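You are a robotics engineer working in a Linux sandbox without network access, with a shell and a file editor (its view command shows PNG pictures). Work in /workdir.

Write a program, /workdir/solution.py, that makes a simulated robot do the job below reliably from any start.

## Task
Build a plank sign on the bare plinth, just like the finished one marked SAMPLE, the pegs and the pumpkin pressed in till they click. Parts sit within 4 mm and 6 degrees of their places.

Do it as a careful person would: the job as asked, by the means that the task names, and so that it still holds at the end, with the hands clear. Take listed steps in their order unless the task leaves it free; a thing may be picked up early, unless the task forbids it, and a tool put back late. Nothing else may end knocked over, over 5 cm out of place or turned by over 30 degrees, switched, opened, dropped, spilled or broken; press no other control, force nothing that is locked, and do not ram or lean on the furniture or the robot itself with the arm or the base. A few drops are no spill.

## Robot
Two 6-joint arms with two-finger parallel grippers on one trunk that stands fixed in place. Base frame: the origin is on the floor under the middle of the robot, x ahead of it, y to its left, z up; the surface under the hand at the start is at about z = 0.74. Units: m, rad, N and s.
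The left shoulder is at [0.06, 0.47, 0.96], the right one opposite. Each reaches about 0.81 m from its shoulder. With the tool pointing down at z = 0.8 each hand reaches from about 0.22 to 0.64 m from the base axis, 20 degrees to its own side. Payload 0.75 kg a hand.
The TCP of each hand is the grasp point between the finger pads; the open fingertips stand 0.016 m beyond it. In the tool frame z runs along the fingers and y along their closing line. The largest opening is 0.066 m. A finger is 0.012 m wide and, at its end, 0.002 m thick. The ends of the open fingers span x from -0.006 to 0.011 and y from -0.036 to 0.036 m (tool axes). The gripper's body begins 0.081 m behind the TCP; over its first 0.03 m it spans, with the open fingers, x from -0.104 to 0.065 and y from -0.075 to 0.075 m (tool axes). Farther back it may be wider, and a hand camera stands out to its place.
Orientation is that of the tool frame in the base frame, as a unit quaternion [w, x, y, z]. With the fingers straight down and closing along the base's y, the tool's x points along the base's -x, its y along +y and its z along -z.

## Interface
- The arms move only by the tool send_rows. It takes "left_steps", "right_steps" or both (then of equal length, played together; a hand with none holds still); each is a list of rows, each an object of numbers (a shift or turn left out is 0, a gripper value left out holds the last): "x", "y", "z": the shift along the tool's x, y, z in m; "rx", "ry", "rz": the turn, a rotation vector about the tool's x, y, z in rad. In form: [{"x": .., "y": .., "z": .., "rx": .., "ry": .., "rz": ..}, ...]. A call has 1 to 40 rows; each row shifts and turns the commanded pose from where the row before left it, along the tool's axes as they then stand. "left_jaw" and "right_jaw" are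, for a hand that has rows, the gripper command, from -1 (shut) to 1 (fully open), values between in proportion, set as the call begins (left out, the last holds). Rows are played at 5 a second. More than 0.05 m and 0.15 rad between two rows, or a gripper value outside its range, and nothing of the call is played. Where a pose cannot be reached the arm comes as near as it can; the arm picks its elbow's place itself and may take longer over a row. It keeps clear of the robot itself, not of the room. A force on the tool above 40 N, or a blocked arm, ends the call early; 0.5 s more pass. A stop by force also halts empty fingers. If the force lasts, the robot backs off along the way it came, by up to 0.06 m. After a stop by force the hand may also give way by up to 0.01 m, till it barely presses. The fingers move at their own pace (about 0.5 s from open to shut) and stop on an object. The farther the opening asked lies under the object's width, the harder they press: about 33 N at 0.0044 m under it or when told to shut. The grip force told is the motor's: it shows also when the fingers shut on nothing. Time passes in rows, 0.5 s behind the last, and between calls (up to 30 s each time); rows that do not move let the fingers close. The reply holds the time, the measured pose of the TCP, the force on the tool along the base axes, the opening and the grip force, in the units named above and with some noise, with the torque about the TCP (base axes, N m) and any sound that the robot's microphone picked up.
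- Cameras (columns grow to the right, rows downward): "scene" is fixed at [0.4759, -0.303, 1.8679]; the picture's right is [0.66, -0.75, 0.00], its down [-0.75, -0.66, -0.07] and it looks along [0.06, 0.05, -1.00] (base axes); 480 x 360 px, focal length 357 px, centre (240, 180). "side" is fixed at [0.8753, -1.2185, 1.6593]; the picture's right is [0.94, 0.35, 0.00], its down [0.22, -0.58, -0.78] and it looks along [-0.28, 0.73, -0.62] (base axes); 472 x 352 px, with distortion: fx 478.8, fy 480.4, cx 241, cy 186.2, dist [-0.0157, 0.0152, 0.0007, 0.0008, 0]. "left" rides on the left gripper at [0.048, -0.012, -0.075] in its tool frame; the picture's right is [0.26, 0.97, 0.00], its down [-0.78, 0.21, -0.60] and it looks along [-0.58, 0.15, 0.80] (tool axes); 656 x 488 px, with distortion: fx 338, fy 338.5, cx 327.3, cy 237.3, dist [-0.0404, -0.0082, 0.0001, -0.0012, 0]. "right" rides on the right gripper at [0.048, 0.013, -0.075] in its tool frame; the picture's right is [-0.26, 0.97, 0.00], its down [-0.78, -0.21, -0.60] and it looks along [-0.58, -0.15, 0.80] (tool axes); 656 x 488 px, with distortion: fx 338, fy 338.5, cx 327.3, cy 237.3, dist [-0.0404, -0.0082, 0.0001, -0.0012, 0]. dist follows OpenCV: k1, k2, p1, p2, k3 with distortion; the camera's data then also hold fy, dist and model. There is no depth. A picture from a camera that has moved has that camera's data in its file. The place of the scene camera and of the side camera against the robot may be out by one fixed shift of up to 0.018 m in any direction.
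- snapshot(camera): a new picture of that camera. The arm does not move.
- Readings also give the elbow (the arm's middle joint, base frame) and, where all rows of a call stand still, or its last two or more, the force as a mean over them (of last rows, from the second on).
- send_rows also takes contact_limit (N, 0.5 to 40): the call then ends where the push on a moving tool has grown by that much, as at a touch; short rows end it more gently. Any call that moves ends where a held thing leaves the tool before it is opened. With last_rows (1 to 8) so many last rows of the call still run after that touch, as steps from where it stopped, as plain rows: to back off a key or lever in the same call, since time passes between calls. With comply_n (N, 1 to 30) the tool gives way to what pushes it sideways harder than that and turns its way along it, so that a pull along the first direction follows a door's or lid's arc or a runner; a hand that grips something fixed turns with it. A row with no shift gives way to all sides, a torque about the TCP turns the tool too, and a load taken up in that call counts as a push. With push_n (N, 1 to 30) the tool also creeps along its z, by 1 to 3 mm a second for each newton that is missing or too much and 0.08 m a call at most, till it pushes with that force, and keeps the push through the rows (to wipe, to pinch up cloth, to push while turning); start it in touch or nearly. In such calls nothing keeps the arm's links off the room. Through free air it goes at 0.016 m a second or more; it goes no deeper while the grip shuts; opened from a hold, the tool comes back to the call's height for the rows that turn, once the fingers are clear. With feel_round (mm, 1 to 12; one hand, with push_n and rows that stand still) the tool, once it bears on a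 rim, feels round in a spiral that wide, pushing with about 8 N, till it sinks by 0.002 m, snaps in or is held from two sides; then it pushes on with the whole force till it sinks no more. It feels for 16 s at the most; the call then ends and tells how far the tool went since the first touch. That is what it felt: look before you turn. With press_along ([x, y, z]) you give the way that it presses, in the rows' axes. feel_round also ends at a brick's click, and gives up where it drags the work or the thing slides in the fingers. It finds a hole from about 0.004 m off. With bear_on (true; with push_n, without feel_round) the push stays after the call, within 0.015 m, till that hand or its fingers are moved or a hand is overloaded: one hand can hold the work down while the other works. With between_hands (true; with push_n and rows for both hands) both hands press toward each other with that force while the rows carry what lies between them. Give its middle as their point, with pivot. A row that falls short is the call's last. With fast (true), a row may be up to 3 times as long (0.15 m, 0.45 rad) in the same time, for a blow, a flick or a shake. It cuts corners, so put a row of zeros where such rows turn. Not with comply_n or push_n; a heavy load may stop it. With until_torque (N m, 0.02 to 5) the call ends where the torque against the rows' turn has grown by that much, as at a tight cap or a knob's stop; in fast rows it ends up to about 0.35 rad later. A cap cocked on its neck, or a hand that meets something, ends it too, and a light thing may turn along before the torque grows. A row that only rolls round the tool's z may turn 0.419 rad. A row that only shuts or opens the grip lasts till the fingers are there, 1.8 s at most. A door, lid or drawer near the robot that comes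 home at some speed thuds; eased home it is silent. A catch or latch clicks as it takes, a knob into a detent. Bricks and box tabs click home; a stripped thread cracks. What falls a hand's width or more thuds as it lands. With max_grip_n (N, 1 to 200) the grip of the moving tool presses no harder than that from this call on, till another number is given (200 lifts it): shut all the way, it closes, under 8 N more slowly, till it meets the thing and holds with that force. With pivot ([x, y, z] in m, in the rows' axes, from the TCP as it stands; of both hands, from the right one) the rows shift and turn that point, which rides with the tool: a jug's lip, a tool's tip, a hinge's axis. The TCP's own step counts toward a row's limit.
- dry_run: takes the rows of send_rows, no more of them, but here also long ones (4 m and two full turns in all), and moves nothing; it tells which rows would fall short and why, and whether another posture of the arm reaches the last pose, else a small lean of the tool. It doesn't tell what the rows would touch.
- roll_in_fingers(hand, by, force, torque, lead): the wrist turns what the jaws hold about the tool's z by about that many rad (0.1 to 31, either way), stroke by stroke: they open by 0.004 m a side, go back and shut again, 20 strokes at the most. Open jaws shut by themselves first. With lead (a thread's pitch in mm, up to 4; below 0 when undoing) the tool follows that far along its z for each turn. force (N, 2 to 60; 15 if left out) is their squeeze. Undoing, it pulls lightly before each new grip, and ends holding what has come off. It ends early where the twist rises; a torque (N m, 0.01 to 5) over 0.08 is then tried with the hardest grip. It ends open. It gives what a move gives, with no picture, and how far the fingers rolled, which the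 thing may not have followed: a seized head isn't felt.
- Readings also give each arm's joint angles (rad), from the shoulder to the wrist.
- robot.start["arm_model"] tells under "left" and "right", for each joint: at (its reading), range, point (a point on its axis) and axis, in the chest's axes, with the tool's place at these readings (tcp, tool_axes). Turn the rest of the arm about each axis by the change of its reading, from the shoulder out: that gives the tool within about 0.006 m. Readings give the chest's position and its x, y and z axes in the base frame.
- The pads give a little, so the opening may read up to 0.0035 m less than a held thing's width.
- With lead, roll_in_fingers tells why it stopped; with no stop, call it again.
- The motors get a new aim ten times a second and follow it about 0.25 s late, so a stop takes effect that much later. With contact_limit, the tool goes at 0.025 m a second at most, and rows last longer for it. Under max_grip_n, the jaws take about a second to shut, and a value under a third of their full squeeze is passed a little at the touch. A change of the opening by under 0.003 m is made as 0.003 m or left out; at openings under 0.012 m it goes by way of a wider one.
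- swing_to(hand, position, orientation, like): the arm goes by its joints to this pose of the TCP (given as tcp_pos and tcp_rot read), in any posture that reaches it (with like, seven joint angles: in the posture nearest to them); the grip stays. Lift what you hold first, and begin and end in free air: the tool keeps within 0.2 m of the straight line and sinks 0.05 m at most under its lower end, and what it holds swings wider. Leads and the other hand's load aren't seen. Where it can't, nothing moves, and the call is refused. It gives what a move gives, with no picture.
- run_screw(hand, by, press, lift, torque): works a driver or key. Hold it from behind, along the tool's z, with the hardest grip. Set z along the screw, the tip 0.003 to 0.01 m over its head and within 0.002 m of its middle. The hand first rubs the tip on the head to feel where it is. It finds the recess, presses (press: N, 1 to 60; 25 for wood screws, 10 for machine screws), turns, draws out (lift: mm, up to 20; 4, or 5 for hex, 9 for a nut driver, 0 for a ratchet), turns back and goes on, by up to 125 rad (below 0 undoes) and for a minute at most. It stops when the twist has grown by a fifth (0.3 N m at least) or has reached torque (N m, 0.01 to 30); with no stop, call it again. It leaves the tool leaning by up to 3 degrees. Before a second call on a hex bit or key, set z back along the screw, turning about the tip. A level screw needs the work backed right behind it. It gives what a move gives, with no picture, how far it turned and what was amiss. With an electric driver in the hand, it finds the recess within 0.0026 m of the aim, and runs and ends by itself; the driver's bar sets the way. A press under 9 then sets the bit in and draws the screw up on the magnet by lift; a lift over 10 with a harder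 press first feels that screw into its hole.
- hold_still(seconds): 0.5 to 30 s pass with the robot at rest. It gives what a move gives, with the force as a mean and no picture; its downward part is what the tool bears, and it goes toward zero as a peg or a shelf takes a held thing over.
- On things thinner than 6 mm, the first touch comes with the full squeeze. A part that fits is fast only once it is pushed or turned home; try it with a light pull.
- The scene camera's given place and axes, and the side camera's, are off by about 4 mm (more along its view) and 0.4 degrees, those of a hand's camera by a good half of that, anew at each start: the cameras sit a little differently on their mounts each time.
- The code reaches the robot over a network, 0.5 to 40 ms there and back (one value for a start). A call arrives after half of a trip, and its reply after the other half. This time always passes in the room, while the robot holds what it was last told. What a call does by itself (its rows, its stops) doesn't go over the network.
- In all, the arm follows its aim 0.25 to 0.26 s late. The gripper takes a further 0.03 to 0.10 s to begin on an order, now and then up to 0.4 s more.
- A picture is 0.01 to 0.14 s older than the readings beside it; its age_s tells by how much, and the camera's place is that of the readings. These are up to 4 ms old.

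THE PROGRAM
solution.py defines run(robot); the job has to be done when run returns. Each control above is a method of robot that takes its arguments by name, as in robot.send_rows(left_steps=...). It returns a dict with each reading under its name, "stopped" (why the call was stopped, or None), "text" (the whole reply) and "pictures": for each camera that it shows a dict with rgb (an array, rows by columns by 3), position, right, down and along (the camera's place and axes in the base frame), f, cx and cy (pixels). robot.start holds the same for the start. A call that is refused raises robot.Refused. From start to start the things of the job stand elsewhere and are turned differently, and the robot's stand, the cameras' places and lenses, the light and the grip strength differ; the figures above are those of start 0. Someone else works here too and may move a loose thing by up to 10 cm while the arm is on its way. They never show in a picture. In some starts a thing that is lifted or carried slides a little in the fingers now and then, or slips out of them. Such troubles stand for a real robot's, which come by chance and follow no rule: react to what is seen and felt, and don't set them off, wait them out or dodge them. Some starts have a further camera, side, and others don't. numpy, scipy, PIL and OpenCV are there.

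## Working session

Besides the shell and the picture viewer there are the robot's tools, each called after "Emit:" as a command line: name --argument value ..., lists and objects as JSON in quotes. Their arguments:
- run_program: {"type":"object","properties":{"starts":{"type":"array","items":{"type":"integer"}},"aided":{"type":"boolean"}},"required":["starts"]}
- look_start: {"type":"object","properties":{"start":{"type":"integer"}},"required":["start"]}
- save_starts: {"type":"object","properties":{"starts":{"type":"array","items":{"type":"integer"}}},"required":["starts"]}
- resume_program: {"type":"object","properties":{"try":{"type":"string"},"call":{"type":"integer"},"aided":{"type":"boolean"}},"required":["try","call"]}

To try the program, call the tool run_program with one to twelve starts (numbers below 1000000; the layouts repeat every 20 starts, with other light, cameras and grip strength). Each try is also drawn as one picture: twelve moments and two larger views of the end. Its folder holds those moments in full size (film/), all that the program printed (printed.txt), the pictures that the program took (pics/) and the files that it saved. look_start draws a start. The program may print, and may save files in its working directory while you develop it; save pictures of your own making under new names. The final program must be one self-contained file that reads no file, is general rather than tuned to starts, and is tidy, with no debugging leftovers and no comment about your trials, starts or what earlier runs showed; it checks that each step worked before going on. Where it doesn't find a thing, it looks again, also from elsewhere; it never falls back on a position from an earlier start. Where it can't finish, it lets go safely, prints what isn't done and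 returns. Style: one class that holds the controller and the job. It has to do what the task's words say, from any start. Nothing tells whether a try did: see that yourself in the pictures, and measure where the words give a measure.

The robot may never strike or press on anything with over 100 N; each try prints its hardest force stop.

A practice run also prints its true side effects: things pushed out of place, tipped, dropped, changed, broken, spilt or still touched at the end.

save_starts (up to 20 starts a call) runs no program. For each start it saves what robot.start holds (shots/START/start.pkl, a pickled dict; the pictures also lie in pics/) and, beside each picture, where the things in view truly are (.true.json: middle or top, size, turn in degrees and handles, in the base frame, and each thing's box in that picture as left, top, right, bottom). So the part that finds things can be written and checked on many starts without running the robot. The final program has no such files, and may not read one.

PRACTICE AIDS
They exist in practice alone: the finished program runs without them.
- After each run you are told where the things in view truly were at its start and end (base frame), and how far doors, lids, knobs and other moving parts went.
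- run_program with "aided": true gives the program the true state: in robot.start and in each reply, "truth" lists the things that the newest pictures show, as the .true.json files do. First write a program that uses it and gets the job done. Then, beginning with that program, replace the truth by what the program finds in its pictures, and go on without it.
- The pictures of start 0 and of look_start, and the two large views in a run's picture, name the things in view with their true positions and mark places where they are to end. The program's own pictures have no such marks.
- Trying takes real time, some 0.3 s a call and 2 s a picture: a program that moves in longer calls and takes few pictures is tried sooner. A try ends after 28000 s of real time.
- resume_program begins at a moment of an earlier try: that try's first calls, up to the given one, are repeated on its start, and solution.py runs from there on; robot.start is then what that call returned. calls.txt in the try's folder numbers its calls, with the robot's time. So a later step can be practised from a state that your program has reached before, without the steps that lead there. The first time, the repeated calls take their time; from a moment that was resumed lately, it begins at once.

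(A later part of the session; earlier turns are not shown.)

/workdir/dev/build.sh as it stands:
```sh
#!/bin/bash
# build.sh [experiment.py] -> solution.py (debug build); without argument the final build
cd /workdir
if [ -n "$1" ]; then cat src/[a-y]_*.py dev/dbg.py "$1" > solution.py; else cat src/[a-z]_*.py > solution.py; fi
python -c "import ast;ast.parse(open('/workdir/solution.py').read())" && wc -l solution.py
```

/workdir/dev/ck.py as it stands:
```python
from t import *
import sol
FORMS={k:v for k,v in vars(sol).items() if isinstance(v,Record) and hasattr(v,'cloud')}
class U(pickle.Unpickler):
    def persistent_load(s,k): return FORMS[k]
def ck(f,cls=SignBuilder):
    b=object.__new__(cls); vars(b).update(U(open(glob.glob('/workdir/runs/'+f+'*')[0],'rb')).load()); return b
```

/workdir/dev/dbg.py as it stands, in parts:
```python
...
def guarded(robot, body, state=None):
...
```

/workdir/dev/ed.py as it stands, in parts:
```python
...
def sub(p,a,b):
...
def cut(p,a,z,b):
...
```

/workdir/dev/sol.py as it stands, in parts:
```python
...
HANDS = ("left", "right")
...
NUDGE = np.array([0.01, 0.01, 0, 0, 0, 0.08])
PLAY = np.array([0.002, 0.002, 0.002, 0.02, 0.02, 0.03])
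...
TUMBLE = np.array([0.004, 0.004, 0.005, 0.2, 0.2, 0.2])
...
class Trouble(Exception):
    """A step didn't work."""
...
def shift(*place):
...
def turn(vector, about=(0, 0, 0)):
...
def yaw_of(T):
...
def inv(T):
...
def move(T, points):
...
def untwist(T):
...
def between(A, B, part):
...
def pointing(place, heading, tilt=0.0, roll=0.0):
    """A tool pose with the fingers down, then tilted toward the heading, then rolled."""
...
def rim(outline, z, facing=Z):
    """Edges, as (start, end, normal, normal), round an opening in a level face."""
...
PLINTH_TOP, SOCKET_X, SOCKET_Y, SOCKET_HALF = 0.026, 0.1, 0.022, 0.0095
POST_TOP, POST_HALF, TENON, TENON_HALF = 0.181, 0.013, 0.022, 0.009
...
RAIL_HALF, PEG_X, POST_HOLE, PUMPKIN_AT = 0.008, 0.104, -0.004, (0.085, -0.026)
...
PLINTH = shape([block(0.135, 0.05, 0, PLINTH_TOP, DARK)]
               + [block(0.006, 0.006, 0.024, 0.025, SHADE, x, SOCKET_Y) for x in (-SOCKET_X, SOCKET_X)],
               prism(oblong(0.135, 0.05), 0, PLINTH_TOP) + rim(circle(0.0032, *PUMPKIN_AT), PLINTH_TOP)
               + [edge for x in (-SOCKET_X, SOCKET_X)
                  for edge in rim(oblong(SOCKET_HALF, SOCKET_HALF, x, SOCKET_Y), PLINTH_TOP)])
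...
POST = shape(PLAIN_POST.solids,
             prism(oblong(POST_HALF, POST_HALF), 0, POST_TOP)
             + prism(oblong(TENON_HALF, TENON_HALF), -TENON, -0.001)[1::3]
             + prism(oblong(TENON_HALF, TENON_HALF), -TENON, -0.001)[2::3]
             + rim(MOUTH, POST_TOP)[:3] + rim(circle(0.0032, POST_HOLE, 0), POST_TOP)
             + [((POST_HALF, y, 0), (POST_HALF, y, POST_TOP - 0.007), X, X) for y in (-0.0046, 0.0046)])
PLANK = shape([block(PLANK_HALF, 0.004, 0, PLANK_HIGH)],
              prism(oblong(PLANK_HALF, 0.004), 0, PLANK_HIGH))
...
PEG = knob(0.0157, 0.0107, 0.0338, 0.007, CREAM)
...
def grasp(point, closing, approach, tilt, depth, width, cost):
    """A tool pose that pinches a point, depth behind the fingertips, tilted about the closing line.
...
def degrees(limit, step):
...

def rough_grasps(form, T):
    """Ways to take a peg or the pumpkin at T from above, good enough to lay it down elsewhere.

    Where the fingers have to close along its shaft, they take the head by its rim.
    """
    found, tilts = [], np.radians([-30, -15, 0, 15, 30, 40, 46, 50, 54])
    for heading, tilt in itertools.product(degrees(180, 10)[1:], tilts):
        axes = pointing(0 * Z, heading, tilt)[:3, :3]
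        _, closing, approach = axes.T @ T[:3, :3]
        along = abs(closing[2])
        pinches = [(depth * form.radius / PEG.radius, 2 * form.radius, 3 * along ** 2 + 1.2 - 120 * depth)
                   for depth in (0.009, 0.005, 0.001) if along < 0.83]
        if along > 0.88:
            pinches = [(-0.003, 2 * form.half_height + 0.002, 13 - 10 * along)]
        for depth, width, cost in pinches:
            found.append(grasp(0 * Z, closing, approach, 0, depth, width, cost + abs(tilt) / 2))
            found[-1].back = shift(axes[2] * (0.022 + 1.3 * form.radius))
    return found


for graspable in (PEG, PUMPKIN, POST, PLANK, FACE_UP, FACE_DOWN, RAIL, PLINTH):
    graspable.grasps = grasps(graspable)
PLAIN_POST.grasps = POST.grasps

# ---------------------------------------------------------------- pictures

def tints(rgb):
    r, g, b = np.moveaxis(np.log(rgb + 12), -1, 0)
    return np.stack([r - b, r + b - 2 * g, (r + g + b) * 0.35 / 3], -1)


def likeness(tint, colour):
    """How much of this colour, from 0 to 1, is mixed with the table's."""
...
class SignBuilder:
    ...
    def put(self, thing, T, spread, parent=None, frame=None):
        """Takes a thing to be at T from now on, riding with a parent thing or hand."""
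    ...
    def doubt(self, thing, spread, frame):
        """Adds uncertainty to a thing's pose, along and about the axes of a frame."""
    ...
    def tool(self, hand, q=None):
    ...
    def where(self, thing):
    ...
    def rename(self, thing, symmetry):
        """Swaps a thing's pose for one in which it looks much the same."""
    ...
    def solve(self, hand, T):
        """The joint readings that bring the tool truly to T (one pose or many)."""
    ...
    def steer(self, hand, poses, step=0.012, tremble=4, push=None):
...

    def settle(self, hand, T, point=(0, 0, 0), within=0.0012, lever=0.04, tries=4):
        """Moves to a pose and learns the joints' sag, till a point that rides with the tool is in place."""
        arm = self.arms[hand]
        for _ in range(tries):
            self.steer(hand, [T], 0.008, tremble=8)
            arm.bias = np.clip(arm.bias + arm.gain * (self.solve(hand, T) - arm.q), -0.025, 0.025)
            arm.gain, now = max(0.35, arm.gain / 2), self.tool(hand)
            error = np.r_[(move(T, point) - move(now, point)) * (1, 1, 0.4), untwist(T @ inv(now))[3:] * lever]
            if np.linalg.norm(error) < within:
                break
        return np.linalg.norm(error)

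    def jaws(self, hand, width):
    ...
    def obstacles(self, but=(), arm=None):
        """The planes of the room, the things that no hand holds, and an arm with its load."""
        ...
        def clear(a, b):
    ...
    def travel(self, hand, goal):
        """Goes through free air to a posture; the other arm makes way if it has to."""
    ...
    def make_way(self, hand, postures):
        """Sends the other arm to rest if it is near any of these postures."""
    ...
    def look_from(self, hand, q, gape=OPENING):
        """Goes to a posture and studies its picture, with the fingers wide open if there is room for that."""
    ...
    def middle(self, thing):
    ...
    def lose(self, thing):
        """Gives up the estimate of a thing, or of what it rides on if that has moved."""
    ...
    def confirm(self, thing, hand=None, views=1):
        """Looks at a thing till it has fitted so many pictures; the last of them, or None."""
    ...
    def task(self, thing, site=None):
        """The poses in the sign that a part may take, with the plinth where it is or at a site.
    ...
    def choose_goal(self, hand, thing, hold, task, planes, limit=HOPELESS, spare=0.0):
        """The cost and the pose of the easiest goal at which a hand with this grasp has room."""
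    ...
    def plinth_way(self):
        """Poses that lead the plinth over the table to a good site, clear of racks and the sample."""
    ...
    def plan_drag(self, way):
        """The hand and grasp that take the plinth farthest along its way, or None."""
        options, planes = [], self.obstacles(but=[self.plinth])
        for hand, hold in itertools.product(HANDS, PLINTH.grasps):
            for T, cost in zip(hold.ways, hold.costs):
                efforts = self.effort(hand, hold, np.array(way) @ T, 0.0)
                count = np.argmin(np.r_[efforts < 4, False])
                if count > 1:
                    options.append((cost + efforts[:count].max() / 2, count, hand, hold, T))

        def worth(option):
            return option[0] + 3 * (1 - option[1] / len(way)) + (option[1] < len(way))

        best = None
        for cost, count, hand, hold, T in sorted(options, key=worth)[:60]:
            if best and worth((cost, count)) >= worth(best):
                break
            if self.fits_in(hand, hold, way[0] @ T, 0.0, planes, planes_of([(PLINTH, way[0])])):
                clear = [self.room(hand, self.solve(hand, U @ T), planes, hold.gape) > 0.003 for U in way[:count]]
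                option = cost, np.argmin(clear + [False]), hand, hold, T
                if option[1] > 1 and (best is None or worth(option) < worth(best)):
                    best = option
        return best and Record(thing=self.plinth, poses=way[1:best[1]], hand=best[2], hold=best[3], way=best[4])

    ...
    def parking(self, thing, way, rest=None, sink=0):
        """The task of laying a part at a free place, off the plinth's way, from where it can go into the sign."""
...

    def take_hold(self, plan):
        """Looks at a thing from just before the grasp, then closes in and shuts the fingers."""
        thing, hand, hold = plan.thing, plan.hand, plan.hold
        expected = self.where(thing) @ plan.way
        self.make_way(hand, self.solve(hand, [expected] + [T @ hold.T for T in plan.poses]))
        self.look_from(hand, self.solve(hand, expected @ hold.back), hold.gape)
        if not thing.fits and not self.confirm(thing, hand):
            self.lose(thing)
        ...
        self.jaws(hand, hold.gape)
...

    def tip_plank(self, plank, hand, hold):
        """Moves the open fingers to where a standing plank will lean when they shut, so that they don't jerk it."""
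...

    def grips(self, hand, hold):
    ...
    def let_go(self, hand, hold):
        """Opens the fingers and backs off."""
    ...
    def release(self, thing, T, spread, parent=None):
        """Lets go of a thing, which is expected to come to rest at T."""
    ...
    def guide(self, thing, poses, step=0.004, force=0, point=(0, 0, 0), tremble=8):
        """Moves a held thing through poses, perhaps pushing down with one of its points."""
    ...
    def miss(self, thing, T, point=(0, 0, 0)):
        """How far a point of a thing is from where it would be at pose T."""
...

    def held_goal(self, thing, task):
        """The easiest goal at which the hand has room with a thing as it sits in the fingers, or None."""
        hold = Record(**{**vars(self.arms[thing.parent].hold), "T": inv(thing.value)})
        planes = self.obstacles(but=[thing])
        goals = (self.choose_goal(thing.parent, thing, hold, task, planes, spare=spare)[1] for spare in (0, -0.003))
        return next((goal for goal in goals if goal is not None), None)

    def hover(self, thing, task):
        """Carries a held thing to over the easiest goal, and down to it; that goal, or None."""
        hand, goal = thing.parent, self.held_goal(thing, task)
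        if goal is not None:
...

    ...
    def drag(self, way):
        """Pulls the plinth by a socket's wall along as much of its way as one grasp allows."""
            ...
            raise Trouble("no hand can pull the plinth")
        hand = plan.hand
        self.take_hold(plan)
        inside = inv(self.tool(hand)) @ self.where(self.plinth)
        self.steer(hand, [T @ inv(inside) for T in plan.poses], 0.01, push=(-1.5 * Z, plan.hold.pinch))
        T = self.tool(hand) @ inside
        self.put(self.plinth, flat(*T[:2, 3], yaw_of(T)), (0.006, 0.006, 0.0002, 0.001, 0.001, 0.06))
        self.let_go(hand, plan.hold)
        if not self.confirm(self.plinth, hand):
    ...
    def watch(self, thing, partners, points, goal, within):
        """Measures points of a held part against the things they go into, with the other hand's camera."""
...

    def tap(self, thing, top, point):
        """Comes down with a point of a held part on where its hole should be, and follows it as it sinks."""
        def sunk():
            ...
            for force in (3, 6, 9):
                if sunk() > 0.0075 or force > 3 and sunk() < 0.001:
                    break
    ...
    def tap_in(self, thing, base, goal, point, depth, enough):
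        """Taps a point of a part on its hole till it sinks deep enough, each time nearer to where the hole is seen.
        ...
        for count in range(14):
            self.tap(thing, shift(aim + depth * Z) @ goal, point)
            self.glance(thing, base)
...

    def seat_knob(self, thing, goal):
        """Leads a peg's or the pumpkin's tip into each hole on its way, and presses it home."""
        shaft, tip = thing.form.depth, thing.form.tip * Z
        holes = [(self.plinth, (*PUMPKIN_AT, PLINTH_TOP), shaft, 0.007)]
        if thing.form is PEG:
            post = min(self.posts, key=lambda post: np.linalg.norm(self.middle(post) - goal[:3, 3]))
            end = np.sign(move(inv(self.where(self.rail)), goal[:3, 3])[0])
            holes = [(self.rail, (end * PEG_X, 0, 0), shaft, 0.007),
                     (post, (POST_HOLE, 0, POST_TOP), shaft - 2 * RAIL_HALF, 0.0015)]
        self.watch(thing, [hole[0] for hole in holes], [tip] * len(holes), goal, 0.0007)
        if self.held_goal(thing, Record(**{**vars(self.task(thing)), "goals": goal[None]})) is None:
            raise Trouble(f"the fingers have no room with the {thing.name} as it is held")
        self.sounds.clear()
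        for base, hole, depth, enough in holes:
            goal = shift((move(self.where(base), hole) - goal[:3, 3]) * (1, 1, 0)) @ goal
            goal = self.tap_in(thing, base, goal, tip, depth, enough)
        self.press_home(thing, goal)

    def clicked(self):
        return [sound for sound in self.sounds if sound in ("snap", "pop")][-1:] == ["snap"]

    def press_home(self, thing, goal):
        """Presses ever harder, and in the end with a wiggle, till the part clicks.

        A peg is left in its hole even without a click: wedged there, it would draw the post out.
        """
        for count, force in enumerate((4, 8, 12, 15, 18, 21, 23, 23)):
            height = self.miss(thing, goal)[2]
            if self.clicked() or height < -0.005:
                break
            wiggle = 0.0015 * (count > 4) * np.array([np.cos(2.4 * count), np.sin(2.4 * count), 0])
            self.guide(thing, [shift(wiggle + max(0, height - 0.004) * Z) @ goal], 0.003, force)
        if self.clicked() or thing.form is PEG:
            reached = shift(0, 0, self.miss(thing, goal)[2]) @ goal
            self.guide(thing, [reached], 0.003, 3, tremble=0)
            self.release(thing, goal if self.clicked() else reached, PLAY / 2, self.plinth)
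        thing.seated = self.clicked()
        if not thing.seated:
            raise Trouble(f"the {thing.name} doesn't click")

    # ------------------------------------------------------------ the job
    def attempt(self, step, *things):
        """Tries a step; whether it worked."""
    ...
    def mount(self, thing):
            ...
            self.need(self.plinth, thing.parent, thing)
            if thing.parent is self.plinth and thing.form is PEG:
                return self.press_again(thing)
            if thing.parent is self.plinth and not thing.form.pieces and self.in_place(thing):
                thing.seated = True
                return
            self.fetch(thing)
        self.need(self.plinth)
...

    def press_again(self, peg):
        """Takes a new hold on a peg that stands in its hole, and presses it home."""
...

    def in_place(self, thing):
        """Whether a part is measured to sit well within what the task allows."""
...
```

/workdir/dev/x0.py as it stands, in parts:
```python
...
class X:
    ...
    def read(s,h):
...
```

View /workdir/dev/a.png

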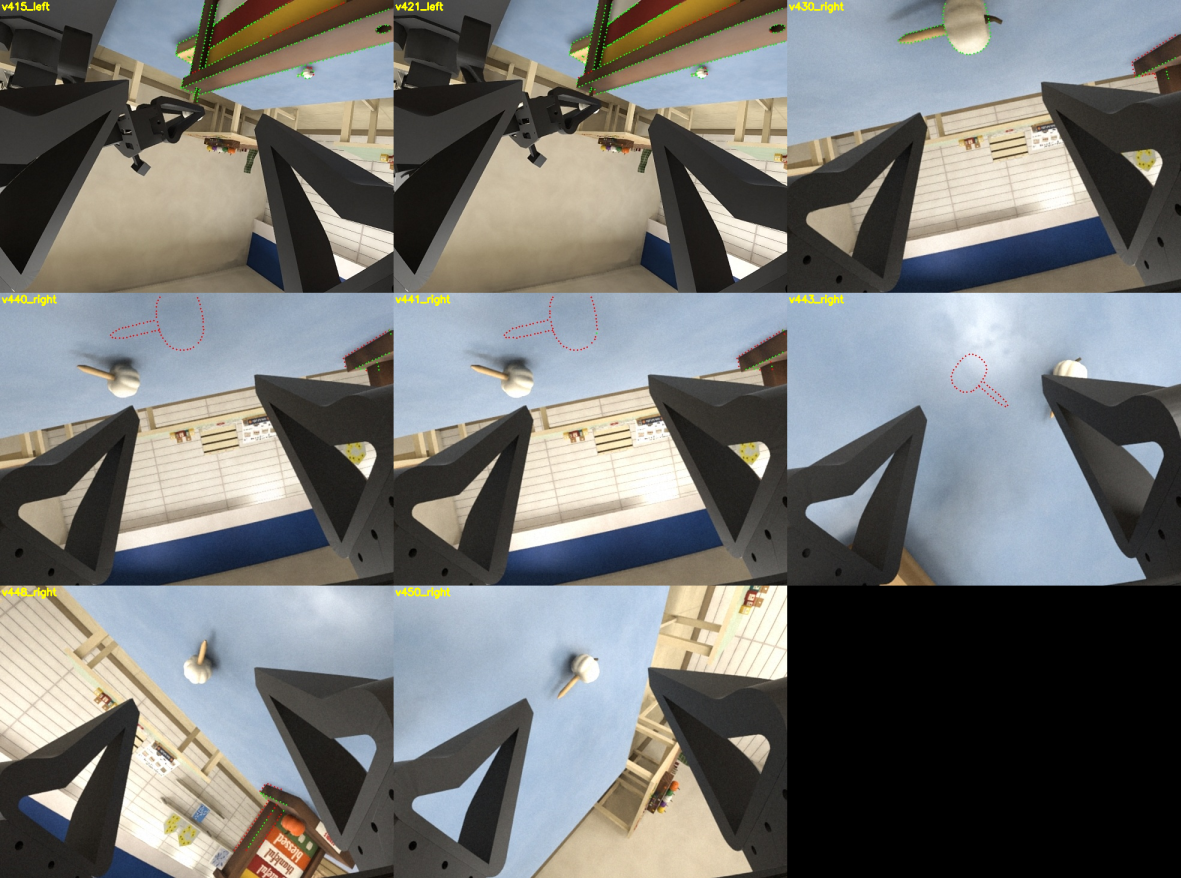

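```bash
cd /workdir/dev; cat > c6.py <<'E'
from ck import *
for f in sorted(glob.glob('/workdir/runs/04[45]_*/ck_*_drag.pkl')):
    b=ck(f[len('/workdir/runs/'):]); way=b.plinth_way(); p=b.plan_drag(way)
    if not p: print(f,'none'); continue
    W=np.array([way[0]]+list(p.poses)); c=W[:,:2,3]; yaw=np.unwrap([yaw_of(T) for T in W])
    r=np.array([move(T@p.way,p.hold.pinch)[:2] for T in W])-c
    d=np.diff(c,axis=0); a=np.diff(yaw); r=r[:-1]
    tau=(0.12**2*a-(r[:,0]*d[:,1]-r[:,1]*d[:,0]))/np.sqrt((d**2).sum(1)+(0.12*a)**2)
    print(f[14:45],p.hand[0],'w%.0f'%(p.hold.width*1e3),'tilt %.0f'%np.degrees(np.arccos(-p.hold.T[2,2])),len(p.poses),'/',len(way)-1,np.round(np.abs(tau)*100).astype(int)[:22])
E
python c6.py
```

```text
044_start103/ck_071_drag.pkl r w26 tilt 20 24 / 24 [11 14 16 17 17 17 17 17 17 17 16 13 10  9  9  8  4  0  3  3  3  1]
044_start109/ck_044_drag.pkl r w19 tilt 10 21 / 23 [ 6  5  7  9  9  4  3  4  8  6  7  8 11 11 10  6  6  6  6  6  6]
044_start110/ck_058_drag.pkl r w26 tilt 10 23 / 30 [ 9  5  2  2  2  2  2  2  2  2  3  3  3  3  4 12 16 16 12 10  9  8]
044_start110/ck_074_drag.pkl r w26 tilt 0 7 / 7 [1 1 1 2 2 6 9]
044_start111/ck_069_drag.pkl r w26 tilt 10 14 / 14 [17 17 17 17 15 11  8  1  1  2  1  0  3  8]
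044_start112/ck_059_drag.pkl r w19 tilt 0 21 / 21 [7 5 1 1 1 1 1 1 1 1 5 5 5 1 1 1 1 1 5 5 5]
044_start116/ck_060_drag.pkl l w19 tilt 0 15 / 15 [8 5 3 0 0 4 4 4 4 4 4 4 4 0 3]
044_start117/ck_059_drag.pkl r w19 tilt 0 16 / 16 [1 2 1 1 4 4 2 2 2 4 2 1 4 4 4 4]
044_start118/ck_061_drag.pkl r w19 tilt 0 21 / 21 [12 12 12 12 11 11 12 12 14 14 16 16 16 15 13  7  3  3  3  6  8]
045_start121/ck_063_drag.pkl r w26 tilt 20 12 / 16 [5 2 2 2 2 2 2 2 5 5 2 2]
045_start121/ck_076_drag.pkl l w19 tilt 0 4 / 4 [2 1 4 4]
045_start124/ck_073_drag.pkl r w26 tilt 30 14 / 14 [17 16 15 14 11  7  6  4  3  2  1  0  0  0]
045_start125/ck_062_drag.pkl l w26 tilt 0 12 / 12 [ 9 11 12  8  6  5  8 12 15 16 16 15]
045_start126/ck_059_drag.pkl r w26 tilt 0 25 / 25 [17 15 10 10 10 10 10 10 10 15 15 17 16 16 12 12 16 15 12  9  6  6]
045_start128/ck_075_drag.pkl r w26 tilt 40 15 / 15 [17 17 14 14 13  9  4  1  0  1  2  2  2  2  2]
045_start128/ck_086_drag.pkl r w26 tilt 40 15 / 15 [17 17 14 14 13  9  4  1  0  1  2  2  2  2  2]
045_start128/ck_098_drag.pkl r w26 tilt 40 15 / 15 [17 17 14 14 13  9  4  1  0  1  2  2  2  2  2]
045_start128/ck_109_drag.pkl r w26 tilt 40 15 / 15 [17 17 15 14 13  9  5  1  0  1  1  2  2  2  2]
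045_start130/ck_060_drag.pkl r w26 tilt 10 23 / 30 [ 9  5  2  2  2  2  2  2  2  2  2  6  3  3  4 12 16 16 12 10  9  8]
045_start130/ck_075_drag.pkl r w26 tilt 0 7 / 7 [1 1 1 1 2 6 9]
045_start133/ck_103_drag.pkl l w26 tilt 0 20 / 20 [ 9  9  9  9  9  9  9  9  9  9  9  6  6 12 16 17 17 16 13 10]
045_start134/ck_057_drag.pkl r w26 tilt 40 18 / 18 [16 15 15 14 12  9  5  5  4  3  2  1  0  1  2  2  2  2]
045_start135/ck_056_drag.pkl r w26 tilt 0 17 / 17 [ 3  3  3  3  3  3  3  3  7  6  9 10 11 10  9 11 11]
045_start136/ck_059_drag.pkl l w19 tilt 0 15 / 15 [8 5 3 0 0 4 4 4 4 4 4 4 4 0 3]
045_start138/ck_058_drag.pkl r w19 tilt 0 20 / 20 [12 12 12 12 12 11 12 12 14 15 16 16 16 15 13  7  3  3  6  8]
045_start139/ck_079_drag.pkl l w26 tilt 30 14 / 14 [15 16 16 16 15 16 17 17 16 15 12  6  2  2]
```

```bash
cd /workdir; cat src/g_survey.py; sed -n 100,191p src/a_geometry.py
```

```text
    # ------------------------------------------------------------ finding things

    def middle(self, thing):
        return move(self.where(thing), (thing.form.cloud.min(0) + thing.form.cloud.max(0)) / 2)

    def nearer_hand(self, place):
        """The hand nearer to a place, unless only the other is free."""
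        return min(HANDS, key=lambda hand: np.linalg.norm(place - self.arms[hand].shoulder[:3, 3]) + bool(self.arms[hand].held))

    def overview(self):
        """A scene picture with the arms out of the way."""
        for hand in HANDS:
            self.rest(hand)
        return self.snap("scene")

    def table_top(self, view):
        """A map of the table, as far as a picture shows it."""
        cells = np.stack(np.meshgrid(np.arange(MAP_SIZE[1]), np.arange(MAP_SIZE[0])), -1)
        points = move(inv(self.eye(view)[0]), np.dstack([cells * CELL + MAP_CORNER, np.full(MAP_SIZE, TABLE)]))
        plain = np.linalg.norm(sample(self.tint_of(view), project(view.lens, points)), axis=2) < 0.2
        plain = cv2.erode(np.uint8(plain & in_picture(view.lens, points)), np.ones((3, 3)))
        _, labels, stats, _ = cv2.connectedComponentsWithStats(plain)
        outline = cv2.convexHull(np.int32(cells[labels == 1 + stats[1:, cv2.CC_STAT_AREA].argmax()]))
        return cv2.fillConvexPoly(np.zeros(MAP_SIZE, np.uint8), outline, 1)

    def sweeps(self):
        """Hand pictures of the whole table, for what the scene picture doesn't show."""
        for x, y in ((0.35, -0.45), (0.6, -0.45), (0.35, -0.15), (0.6, -0.15), (0.35, 0.15), (0.65, 0.25)):
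            target = np.array([x, y, TABLE])
            hand = self.nearer_hand(target)
            planes = self.obstacles()
            postures = [q for q in self.viewpoints(hand, target, (0.38,)) if self.room(hand, q, planes) > 0.06]
            if postures and self.arms[hand].held is None:
                yield self.look_from(hand, min(postures, key=strain))

    def search(self, thing, overview):
        """Finds a thing, first in the scene picture and then from nearer by."""
        find = self.find_part if among(thing, self.parts()) else self.find
        if not any(find(view, thing) for view in itertools.chain([overview], self.sweeps())):
            raise Trouble(f"the {thing.name} is nowhere to be seen")

    def parts(self):
        return self.posts + self.planks + [self.rail] + self.pegs + [self.pumpkin]

    def need(self, *things):
        """Looks for those of the things whose place isn't known: where they last stood, then everywhere."""
        for thing in things:
            if thing is None or thing.known:
                continue
            thing.form = {"post": PLAIN_POST, "plank": PLANK}.get(thing.name, thing.form)
            if not self.at_home(thing):
                self.search(thing, self.overview())
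                if thing.form is PLANK:
                    self.orient(thing)
                elif not among(thing, self.parts()) and not self.confirm(thing, views=2):
                    self.lose(thing)

    def at_home(self, thing):
        """Whether a part is seen in the rack or the sign where it last stood."""
        if thing.home:
            parent, place = thing.home
            self.need(parent)
            self.put(thing, self.where(parent) @ place, PLAY, parent)
            if not self.confirm(thing, views=2):
                thing.parent, thing.known, thing.home = None, False, None
        return thing.known

    def lose(self, thing):
        """Gives up the estimate of a thing, or of what it rides on if that has moved."""
        if thing.parent in HANDS:
            self.arms[thing.parent].held = None
        elif thing.parent is not None and thing.parent.fits is False:
            thing = thing.parent
        thing.lay = self.where(thing)[:3, 0]
        thing.parent, thing.known, thing.seated = None, False, False
        raise Trouble(f"the {thing.name} is not where it should be")

    def find_part(self, view, thing):
        """Searches a picture for a loose part, and looks at likely places from several sides."""
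        knob, places = bool(thing.form.pieces), []
        for T in self.resting_poses(view, thing, self.free_spots(view, 0.006)):
            if all(np.linalg.norm(T[:2, 3] - U[:2, 3]) > (0.04 if knob else 0.1) for U in places):
                places.append(T)
        for T in places[:3]:
            self.put(thing, T, 2.5 * TUMBLE)
            steps = np.linspace(-1, 1, 15) * (0.042 if knob else 0.1)
            spots = np.array(list(itertools.product(steps, steps, [TABLE]))) + self.middle(thing) * (1, 1, 0)
            hand, around, found = self.nearer_hand(self.middle(thing)), [], False
            while len(around) < 3 - knob or found and knob and len(around) < 4 and self.shaft_points(around, thing) < 10:
                q = self.best_view(hand, [thing], self.middle(thing), (0.2, 0.26) if knob else (0.28, 0.34),
                                   unlike=(around or [None])[-1])
                if q is None:
                    break
                thing.known = False
                around.append(self.look_from(hand, q))
                found = len(around) >= 3 - knob and self.fit_part(around, thing, spots)
            thing.known = found
            if found:
                return True
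        return False

    def shaft_points(self, views, thing):
        outlines = [self.outline(view, [thing]) for view in views]
        return sum((marks.slop < 0.4 * marks.slop.max()).sum() for marks in outlines if marks)

    def confirm(self, thing, hand=None, views=1):
        """Looks at a thing till it has fitted so many pictures; the last of them, or None."""
        view, hand = None, hand or self.nearer_hand(self.middle(thing))
        for _ in range(views + 1):
            view = self.look(hand, self.family(thing), self.middle(thing), unlike=view)
            views -= bool(view and thing.fits)
            if not views:
                return view
        return None

    def survey(self):
        """Finds all things, learns the arms' errors and reads the sample."""
        first = [self.view_of(hand, self.lenses[hand]) for hand in HANDS]
        for hand in HANDS:
            self.follow(hand, [self.resting(hand)])
        overview = self.overview()
        self.table = self.table_top(overview)
        large = (self.sample, self.post_rack, self.plank_rack, self.plinth, self.rail)
        missing = [thing for thing in large if not self.find(overview, thing)]
        for view in first:
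            self.study(view)
        for thing in missing:
            self.search(thing, overview)
        self.persist(self.calibrate, "left", self.plank_rack)
        self.persist(self.sort_planks)
        self.persist(self.calibrate, "right", self.post_rack)
        for post in self.posts:
            self.persist(self.find_groove, post)
        self.study(overview)
        for thing in [self.pumpkin] + self.pegs:
            self.attempt(self.search, thing, overview)

    def calibrate(self, hand, rack):
        """Learns an arm's errors from four views of the large things."""
        view = None
        self.rest(OTHER[hand])
        for thing in (rack, self.plinth, rack, self.rail):
            view = self.look(hand, self.present(but=[self.sample]), self.middle(thing), (0.28, 0.35), unlike=view)

    def find_groove(self, post):
        self.need(post.parent, post)
        view, top = None, move(self.where(post), (POST_TOP - 0.02) * Z)
        for _ in range(4):
            view = self.look(self.nearer_hand(top), [post], top, (0.17, 0.22), unlike=view)
            if view and post.fits and self.read_groove(view, post):
                return
        if post.fits is False:
            self.lose(post)
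        raise Trouble("a post's groove can't be made out")

    def face(self, view, T):
        """The tints, row by row, of the front of a plank at T, or None if too little of it shows."""
        points = [(x, -0.0052, z) for z in np.linspace(0.008, 0.03, 6) for x in np.linspace(-0.08, 0.08, 33)]
        seen = self.tints_at(view, move(T, points))
        return seen if len(seen) >= 50 and unit((self.eye(view)[0] - T)[:3, 3]) @ T[:3, 1] < -0.25 else None

    def orient(self, plank):
        """Tells a fallen plank's ends by the way it lay before, and its front by the lettering."""
        over = turn(np.pi * X, PLANK_HIGH / 2 * Z)
        if self.where(plank)[:3, 0] @ plank.lay < 0:
            self.rename(plank, turn(np.pi * Z))
        _, back, top = self.where(plank)[2, :3]
        standing = abs(top) > 0.8
        if top < 0 if standing else back > 0:
            self.rename(plank, over)
        if not standing:
            middle, front = self.middle(plank), -self.where(plank)[:3, 1]
            view = self.look(self.nearer_hand(middle), [plank], middle, facing=front)
            seen = self.face(view, self.where(plank)) if view and plank.fits else None
            if seen is None:
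                self.lose(plank)
            plank.form = FACE_UP if np.mean(np.linalg.norm(np.diff(seen, axis=0), axis=1) > 0.1) > 0.08 else FACE_DOWN
            if plank.form is FACE_DOWN:
                self.rename(plank, over)

    def sight_sample(self, view):
        """Fits the sample, of which there is only a rough model, to a picture; whether that worked."""
        before = self.memory()
        for spread in (NUDGE, NUDGE / 3, NUDGE / 6):
            self.doubt(self.sample, spread, shift(self.middle(self.sample)))
            count, share = self.fit(view, [self.sample])
        if count[0] < 25 or share[0] < 0.55:
            self.recall(before)
            return False
        return True

    def paints(self, thing, slots):
        """The tints of the fronts of planks at these places in a thing, from as many views as it takes."""
        if not thing.known:
            self.search(thing, self.overview())
        found, view = [None] * len(slots), None
        for _ in range(5):
            T = self.where(thing)
            target = move(T, np.mean([slot[:3, 3] for slot, paint in zip(slots, found) if paint is None], 0) + 0.018 * Z)
            hand = self.nearer_hand(target)
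            view = self.look(hand, self.family(thing), target, (0.3, 0.38, 0.46), facing=-T[:3, 1],
                             unlike=None if thing.fits else view)
            if view and thing is self.sample:
                thing.fits = self.sight_sample(view)
            for k, slot in enumerate(slots):
                if found[k] is None and view and thing.fits:
                    found[k] = self.face(view, self.where(thing) @ slot)
            if all(paint is not None for paint in found):
                return found
        if thing.fits is False:
            self.lose(thing)
        raise Trouble(f"the colours on the {thing.name} can't be made out")

    def sort_planks(self):
        """Puts the planks in the order of the sample's, from the bottom up."""
        wanted = self.paints(self.sample, [plank_place(k) for k in range(PLANKS)])
        racked = self.paints(self.plank_rack, [plank.value for plank in self.planks])
        cast = np.mean([a.mean(0) - b.mean(0) for a, b in zip(wanted, racked)], 0)
        apart = [[np.linalg.norm(a[:, None] - b - cast, axis=2).mean() for b in racked] for a in wanted]
        for plank, seen in zip(self.planks, racked):
            plank.colour = tuple(np.median(seen, 0))
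        self.planks = [self.planks[k] for k in linear_sum_assignment(apart)[1]]
def between(A, B, part):
    return A @ twist(untwist(inv(A) @ B) * part)


def swing(a, b):
    """The shortest turn, as a rotation vector, from direction a to direction b."""
    axis = np.cross(a, b)
    return unit(axis) * np.arctan2(np.linalg.norm(axis), a @ b)


def adjoint(T):
    R, (x, y, z) = T[:3, :3], T[:3, 3]
    A = np.zeros((6, 6))
    A[:3, :3] = A[3:, 3:] = R
    A[:3, 3:] = np.array([[0, -z, y], [z, 0, -x], [-y, x, 0]]) @ R
    return A


# ---------------------------------------------------------------- arm kinematics

UPPER_ARM, CRANK, FOREARM, WRIST = np.hypot(0.3, 0.06), np.arctan2(0.06, 0.3), 0.3, 0.1997
FLANGE = turn(np.pi / 2 * Y) @ shift(0, 0, WRIST)
LOWEST = np.array([-2.6, -1.5, 0.42, -2.9, 0.22, -2.95])
HIGHEST = np.array([2.6, 1.23, 2.7, 2.9, 2.0, 2.95])
AIM_RANGE = np.array([[-3.04, -1.8, 0.36, -3.04, 0.1, -3.04], [3.04, 1.21, 3.09, 3.04, 2.18, 3.04]])
STIFFNESS = np.array([180, 170, 290, 70, 110, 25])


def links(q):
    """The frames behind each joint, and the tool's, from the shoulder."""
    waist = turn(q[0] * Z)
    upper = waist @ turn((q[1] + CRANK) * Y)
    fore = upper @ shift(0, 0, UPPER_ARM) @ turn((q[2] - CRANK - np.pi / 2) * Y)
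    roll = fore @ shift(FOREARM, 0, 0) @ turn(q[3] * X)
    pitch = roll @ turn(q[4] * Y)
    spin = pitch @ turn(q[5] * X)
    return np.array([waist, upper, fore, roll, pitch, spin, spin @ FLANGE])


def screws(frames):
    """The twist about the origin that each joint makes, one column a joint."""
    axes = frames[np.arange(6), :3, [2, 1, 1, 0, 1, 0]]
    return np.vstack([np.cross(frames[:6, :3, 3], axes).T, axes.T])


def angles(T):
    """Joint angles, elbow up, for tool poses from the shoulder; the arm straight if too far."""
    x, y, z = np.moveaxis(T[..., :3, 3] - T[..., :3, 2] * WRIST, -1, 0)
    cosine = (x * x + y * y + z * z - UPPER_ARM ** 2 - FOREARM ** 2) / (2 * UPPER_ARM * FOREARM)
    bend, waist = np.arccos(np.clip(cosine, -1, 1)), np.arctan2(y, x)
    lean = np.arctan2(np.hypot(x, y), z) - np.arctan2(FOREARM * np.sin(bend), UPPER_ARM + FOREARM * np.cos(bend))
    c, s, up, out = np.cos(waist), np.sin(waist), np.cos(lean + bend), np.sin(lean + bend)
    fore = np.stack([c * out, s * out, up, -s, c, 0 * c, -c * up, -s * up, out], -1)
    M = fore.reshape(fore.shape[:-1] + (3, 3)) @ T[..., :3, :3]
    return np.stack([waist, lean - CRANK, bend + CRANK, np.arctan2(M[..., 1, 2], -M[..., 2, 2]),
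                     np.arccos(np.clip(M[..., 0, 2], -1, 1)), np.arctan2(M[..., 0, 1], -M[..., 0, 0])], -1)


def strain(q):
    """How awkward postures are: infinite beyond the joints' limits, small well within them."""
    room = np.minimum(q - LOWEST, HIGHEST - q)
    return np.where((room > 0).all(-1), np.exp(-np.maximum(room, 0) / 0.17) @ (1, 1, 2, 1, 1, 1), np.inf)


def friction(q):
    """How far from each joint its aim has to lie to bear the arm, and within what band of that it sticks."""
    load = 23 * np.sin(q[1] + CRANK) + 13 * np.sin(q[1] + q[2]) + 2
    return np.array([[0, 1.5 - load, -5, 0, 0, 0], [2.5, 4.5 + 0.58 * abs(load), 8, 2, 2, 0]]) / 1000


def pointing(place, heading, tilt=0.0, roll=0.0):
    """A tool pose with the fingers down, then tilted toward the heading, then rolled."""
    return shift(place) @ turn(heading * Z) @ turn((np.pi - tilt) * Y) @ turn(roll * Z)


def spaced(path, pace):
    """The postures after the first, filled in so that each is one row from the one before."""
    found = []
    for a, b in zip(path, path[1:]):
        count = 1
        while True:
            steps = [a + (b - a) * k / count for k in range(count + 1)]
            tools = np.array([links(q)[6] for q in steps])
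            shifts = np.linalg.norm(np.diff(tools[:, :3, 3], axis=0), axis=1)
            turns = np.linalg.norm(np.diff(tools[:, :3, :3], axis=0), axis=(1, 2)) / np.sqrt(2)
            excess = max(shifts.max() / 0.04, turns.max() / 0.12, np.abs(b - a).max() / count / 0.15) / pace
            if excess <= 1:
                break
            count = max(count + 1, int(count * excess))
        found += steps[1:]
    return found
```

```bash
cd /workdir/dev; cat ed.py; cat > e_.py <<'E'
from ed import *
# --- shapes: pinch over the shaft, thumb holds
cut('b','def rough_grasps','for graspable in', '''def rough_grasps(form, T):
    """Ways to take a peg or the pumpkin at T from above, good enough to lay it down elsewhere.

    Where the fingers have to close along its shaft, they pass over that and take the head by its upper rim.
    """
    found, tilts = [], np.radians([-30, -15, 0, 15, 30, 40, 46, 50, 54])
    for heading, tilt in itertools.product(degrees(180, 10)[1:], tilts):
        axes = pointing(0 * Z, heading, tilt)[:3, :3]
        under, closing, approach = axes.T @ T[:3, :3]
        along = abs(closing[2])
        pinches = [(0 * Z, depth * form.radius / PEG.radius, 2 * form.radius, 3 * along ** 2 + 1.2 - 120 * depth)
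                   for depth in (0.009, 0.005, 0.001) if along < 0.83]
        if along > 0.88 and tilt > 0.5:
            pinches = [(-0.013 * under, 0.003, 2 * form.half_height + 0.001, 13 - 10 * along)]
        for point, depth, width, cost in pinches:
            found.append(grasp(point, closing, approach, 0, depth, width, cost + abs(tilt) / 2))
            found[-1].back = shift(axes[2] * (0.022 + 1.3 * form.radius))
    return found


def thumbs(form):
    """Ways to set both fingertips on the head of a standing peg or pumpkin, astride its stem."""
    found = []
    for tilt in degrees(50, 10):
        tip = np.array([0.00375 + 0.00675 * np.clip(5 * tilt, -1, 1), 0, 0.016])
        T = pointing((form.half_height + 0.001) * Z, 0, tilt) @ shift(-tip)
        found.append(Record(T=T, pinch=tip, width=0.012, gape=0.012, back=shift(0.04 * T[2, :3]), costs=np.array([abs(tilt)]),
                            ways=np.array([turn(roll * Z) @ T for roll in degrees(180, 10)[1:]])))
    return found


''')
# --- settle with full weight on height for grasps
sub('f','within=0.0012, lever=0.04, tries=4):','within=0.0012, lever=0.04, tries=4, weights=(1, 1, 0.4)):')
sub('f','move(now, point)) * (1, 1, 0.4), untwist','move(now, point)) * weights, untwist')
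cut('i','    def take_hold','    def tip_plank','''    def close_in(self, plan):
        """Looks at a thing from just before the grasp, then brings the open fingers round it."""
        thing, hand, hold = plan.thing, plan.hand, plan.hold
        expected = self.where(thing) @ plan.way
        self.make_way(hand, self.solve(hand, [expected] + [T @ hold.T for T in plan.poses]))
        self.look_from(hand, self.solve(hand, expected @ hold.back), hold.gape)
        if not thing.fits and not self.confirm(thing, hand):
            self.lose(thing)
        T = self.where(thing) @ plan.way
        if np.linalg.norm(untwist(inv(expected) @ T) * (1, 1, 1, 0.05, 0.05, 0.05)) > 0.012:
            raise Trouble(f"the {thing.name} has shifted")
        self.jaws(hand, hold.gape)
        self.travel(hand, self.solve(hand, T @ hold.back))
        self.settle(hand, between(T, T @ hold.back, 0.45), hold.pinch, 0.003, tries=3)
        self.settle(hand, T, hold.pinch, 0.002, tries=3, weights=1)
        return T

    def take_hold(self, plan):
        """Closes in on a thing and shuts the fingers on it."""
        thing, hand, hold = plan.thing, plan.hand, plan.hold
        T = self.close_in(plan)
        if thing.form is PLANK:
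            self.tip_plank(thing, hand, hold)
        elif thing.form is PLINTH:
            self.steer(hand, [T], tremble=8, push=(-3 * Z, hold.pinch))
        self.jaws(hand, 0)
        if not self.grips(hand, hold):
            self.let_go(hand, hold)
            thing.misses += 1
            if thing.misses % 2 == 0:
                thing.home = None
                self.lose(thing)
            self.doubt(thing, TUMBLE if thing.form.pieces else NUDGE / 3, shift(self.where(thing)[:3, 3]))
            raise Trouble(f"the grasp missed the {thing.name}")

''')
cut('i','    def held_goal','    def hover','''    def held_goal(self, thing, task):
        """The easiest goal at which the hand has room with a thing as it sits in the fingers, or None."""
        hold = Record(**{**vars(self.arms[thing.parent].hold), "T": inv(thing.value)})
        planes = self.obstacles(but=[thing])
        short = Record(**{**vars(task), "sink": task.sink + 0.005 * bool(thing.form.pieces)})
        goals = (self.choose_goal(thing.parent, thing, hold, each, planes, spare=spare)[1]
                 for each, spare in ((task, 0), (task, -0.003), (short, -0.003)))
        return next((goal for goal in goals if goal is not None), None)

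''')
sub('i','''        hand = plan.hand
        self.take_hold(plan)
        inside = inv(self.tool(hand)) @ self.where(self.plinth)
        self.steer(hand, [T @ inv(inside) for T in plan.poses], 0.01, push=(-1.5 * Z, plan.hold.pinch))
''','''        hand = plan.hand
        self.plinth.tries += 1
        self.take_hold(plan)
        inside = inv(self.tool(hand)) @ self.where(self.plinth)
        self.steer(hand, [T @ inv(inside) for T in plan.poses], 0.01, push=(-2 * Z, plan.hold.pinch))
        self.plinth.tries = 0
''')
sub('h','''                    options.append((cost + efforts[:count].max() / 2, count, hand, hold, T))
''','''                    options.append((cost + whim + efforts[:count].max() / 2, count, hand, hold, T))
''')
sub('h','''        for hand, hold in itertools.product(HANDS, PLINTH.grasps):
            for T, cost''','''        for hand, hold in itertools.product(HANDS, PLINTH.grasps):
            whim = self.plinth.tries * (4 * (1 + hold.T[2, 2]) * 2 + self.rng.uniform(0, 1))
            for T, cost''')
sub('h','self.plinth.tries * (4 * (1 + hold.T[2, 2]) * 2 + self.rng.uniform(0, 1))','self.plinth.tries * (8 * (1 + hold.T[2, 2]) + self.rng.uniform())')
# --- taps
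sub('i','    def tap(self, thing, top, point):','    def tap(self, thing, top, point, tight):')
sub('i','if sunk() > 0.0075 or force > 3 and sunk() < 0.001:','if sunk() > 0.0075 or force > 3 and sunk() < 0.001 and not tight:')
sub('i','self.tap(thing, shift(aim + depth * Z) @ goal, point)','self.tap(thing, shift(aim + depth * Z) @ goal, point, tight=base.form is POST)')
cut('i','    def seat_knob','@@END@@','''    def seat_knob(self, thing, goal):
        """Leads a peg's or the pumpkin's tip into each hole on its way, and presses it home.

        Once it stands in the first hole it is let go there in any case: wedged in a post, a peg would draw that out.
        """
        shaft, tip = thing.form.depth, thing.form.tip * Z
        holes = [(self.plinth, (*PUMPKIN_AT, PLINTH_TOP), shaft, 0.007)]
        if thing.form is PEG:
            post = min(self.posts, key=lambda post: np.linalg.norm(self.middle(post) - goal[:3, 3]))
            end = np.sign(move(inv(self.where(self.rail)), goal[:3, 3])[0])
            holes = [(self.rail, (end * PEG_X, 0, 0), shaft, 0.007),
                     (post, (POST_HOLE, 0, POST_TOP), shaft - 2 * RAIL_HALF, 0.002)]
        self.watch(thing, [hole[0] for hole in holes], [tip] * len(holes), goal, 0.0007)
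        if self.held_goal(thing, Record(**{**vars(self.task(thing)), "goals": goal[None]})) is None:
            raise Trouble(f"the fingers have no room with the {thing.name} as it is held")

        def enter(base, hole, depth, enough):
            nonlocal goal
            goal = shift((move(self.where(base), hole) - goal[:3, 3]) * (1, 1, 0)) @ goal
            goal = self.tap_in(thing, base, goal, tip, depth, enough)

        self.sounds.clear()
        enter(*holes[0])
        if all(self.attempt(enter, *hole) for hole in holes[1:]):
            for force in (4, 8, 12, 15):
                height = self.miss(thing, goal)[2]
                if not self.clicked() and height > -0.0005:
                    self.guide(thing, [shift(0, 0, max(0, height - 0.004)) @ goal], 0.003, force)
        height = self.miss(thing, goal)[2]
        self.guide(thing, [shift(0, 0, height) @ goal], 0.003, 3, tremble=0)
        self.release(thing, goal if self.clicked() else shift(0, 0, max(height, 0.002)) @ goal, PLAY / 2, self.plinth)
        thing.seated = self.clicked()
        if not thing.seated:
            raise Trouble(f"the {thing.name} doesn't click")

    def clicked(self):
        return [sound for sound in self.sounds if sound in ("snap", "pop")][-1:] == ["snap"]

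    def thumb(self, thing):
        """Presses with the fingertips on a peg or the pumpkin that stands in its hole; whether it clicked."""
        goals = self.where(thing) @ [turn(roll * Z) for roll in degrees(180, 15)]
        plan = self.plan(thing, Record(goals=goals, rise=0, sink=-0.003, extra=0.0), thumbs(thing.form))
        if plan is None:
            return False
        hand, tip, T = plan.hand, plan.hold.pinch, self.close_in(plan)
        self.sounds.clear()
        for force in (3, 6, 9, 12, 15, 18, 21, 24):
            self.steer(hand, [T], 0.003, 8, (-force * Z, tip))
            T = shift(0, 0, (move(self.tool(hand), tip) - move(T, tip))[2]) @ T
            thing.seated = self.clicked()
            if thing.seated:
                break
        self.steer(hand, [T], 0.003, 0, (-2 * Z, tip))
        self.steer(hand, [T @ plan.hold.back], 0.01)
        T = self.where(thing)
        lower = T[2, 3] - self.task(thing).goals[0, 2, 3] if thing.seated else 0
        self.put(thing, shift(0, 0, -lower) @ T, PLAY / 2, self.plinth)
        return thing.seated
''')
cut('j','    def press_again','    def in_place','')
sub('j','''            if thing.parent is self.plinth and thing.form is PEG:
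                return self.press_again(thing)
            if thing.parent is self.plinth and not thing.form.pieces and self.in_place(thing):
                thing.seated = True
                return
''','''            if thing.parent is self.plinth and self.finish(thing):
                return
''')
sub('j','    def in_place(self','''    def finish(self, thing):
        """Whether a part that already stands in the sign is home, or can be pressed home."""
        thing.seated = self.thumb(thing) if thing.form.pieces else self.in_place(thing)
        if thing.form is PEG and not thing.seated:
            self.confirm(thing)
            if self.miss(thing, self.task(thing).goals[0])[2] < 0.013:
                raise Trouble("the peg sticks in its post")
        return thing.seated

    def in_place(self''')
E
python - <<'E'
import re
s=open('/workdir/dev/ed.py').read(); print('@@END@@' in s)
E
```

```text
import os; os.chdir('/workdir')
import glob
def path(p): return p if '/' in p else glob.glob(f'src/{p}_*.py')[0]
def sub(p,a,b):
    p=path(p); s=open(p).read(); assert a in s,(p,a); assert s.count(a)==1,(p,a,'many'); open(p,'w').write(s.replace(a,b))
def cut(p,a,z,b):
    "replace from the start of a up to the start of z (or the end) by b"
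    p=path(p); s=open(p).read(); i=s.index(a); j=s.index(z,i+1) if z else len(s); open(p,'w').write(s[:i]+b+s[j:])
False
```

```bash
cd /workdir/dev; sed -i "s/'@@END@@'/None/" e_.py; python - <<'E'
s=open('/workdir/dev/e_.py').read()
a='''            thing.seated = self.clicked()
            if thing.seated:
                break
        self.steer(hand, [T], 0.003, 0, (-2 * Z, tip))
        self.steer(hand, [T @ plan.hold.back], 0.01)
        T = self.where(thing)
        lower = T[2, 3] - self.task(thing).goals[0, 2, 3] if thing.seated else 0
        self.put(thing, shift(0, 0, -lower) @ T, PLAY / 2, self.plinth)
        return thing.seated
'''
b='''            if self.clicked() or move(T, tip)[2] < seat + thing.form.half_height - 0.005:
                break
        self.steer(hand, [T], 0.003, 0, (-2 * Z, tip))
        self.steer(hand, [T @ plan.hold.back], 0.01)
        lower = np.clip(self.where(thing)[2, 3] - move(T, tip)[2] + thing.form.half_height, 0, self.where(thing)[2, 3] - seat)
        self.put(thing, shift(0, 0, -lower) @ self.where(thing), PLAY / 2, self.plinth)
        return self.clicked()
'''
assert a in s
s=s.replace(a,b).replace('''        hand, tip, T = plan.hand, plan.hold.pinch, self.close_in(plan)
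''','''        hand, tip, T = plan.hand, plan.hold.pinch, self.close_in(plan)
        seat = self.task(thing).goals[0, 2, 3]
''')
open('/workdir/dev/e_.py','w').write(s)
E
python e_.py && python t.py && cat > c7.py <<'E'
from ck import *
b=ck('045_start136/ck_427'); peg=[p for p in b.pegs if not p.seated][0]
print(b.where(peg)[:3,3], b.where(peg)[:3,2], np.linalg.norm((b.where(peg)-b.arms['right'].shoulder)[:2,3]))
b.rename(peg, turn(np.arctan2(*b.where(peg)[2, 1::-1]) * Z))
holds=rough_grasps(PEG,b.where(peg)); task=b.parking(peg,[b.where(b.plinth)])
p=b.plan(peg,task,holds)
if p:
    T=b.where(peg)@p.way; print(p.cost,p.hand,p.hold.width,'tilt',np.degrees(np.arccos(-T[2,2])),'head in tool',move(inv(T),b.where(peg)[:3,3]),b.solve(p.hand,T))
else: print(None)
for thing in (b.pumpkin,[p for p in b.pegs if p.seated][0]):
    goals = b.where(thing) @ [turn(roll * Z) for roll in degrees(180, 15)]
    p=b.plan(thing, Record(goals=goals, rise=0, sink=-0.003, extra=0.0), thumbs(thing.form))
    T=b.where(thing)@p.way
    print(thing.name,p.cost,p.hand,'tilt',np.degrees(np.arccos(-T[2,2])),move(T,[(-.003,0,.016),(.0105,0,.016)])-b.where(thing)[:3,3], (T@p.hold.back-T)[:3,3])
E
python c7.py
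```

```text
[ 0.7   -0.122  0.756] [-0.272  0.953  0.137] 0.7289227218876065
8.206235195404352 right 0.0224 tilt 50.000000000000036 head in tool [ 0.016 -0.     0.013] [ 0.548  1.222  0.696 -0.425  0.417  0.512]
pumpkin 1.0535857819613796 left tilt 30.04129165911701 [[ 0.     0.     0.016]
 [-0.01  -0.005  0.023]] [0.   0.   0.04]
peg 0.3750976869648145 right tilt 9.974446472389529 [[ 0.006  0.011  0.014]
 [-0.    -0.001  0.012]] [0.   0.   0.04]
```

```bash
cd /workdir; ls runs/045_start136/ck_0* runs/045_start125/ck_0*; cat > dev/x7.py <<'E'

FILM = True
def body(b):
    b.drag(b.plinth_way())
def run(robot):
    guarded(robot, body, '/workdir/runs/045_start128/ck_075_drag.pkl')
E
dev/build.sh dev/x7.py
```

```text
runs/045_start125/ck_062_drag.pkl
runs/045_start125/ck_062_draw_near.pkl
runs/045_start125/ck_075_mount_pumpkin.pkl
runs/045_start136/ck_059_drag.pkl
runs/045_start136/ck_059_draw_near.pkl
runs/045_start136/ck_072_mount_pumpkin.pkl
runs/045_start136/ck_092_mount_pumpkin.pkl
2574 solution.py
```

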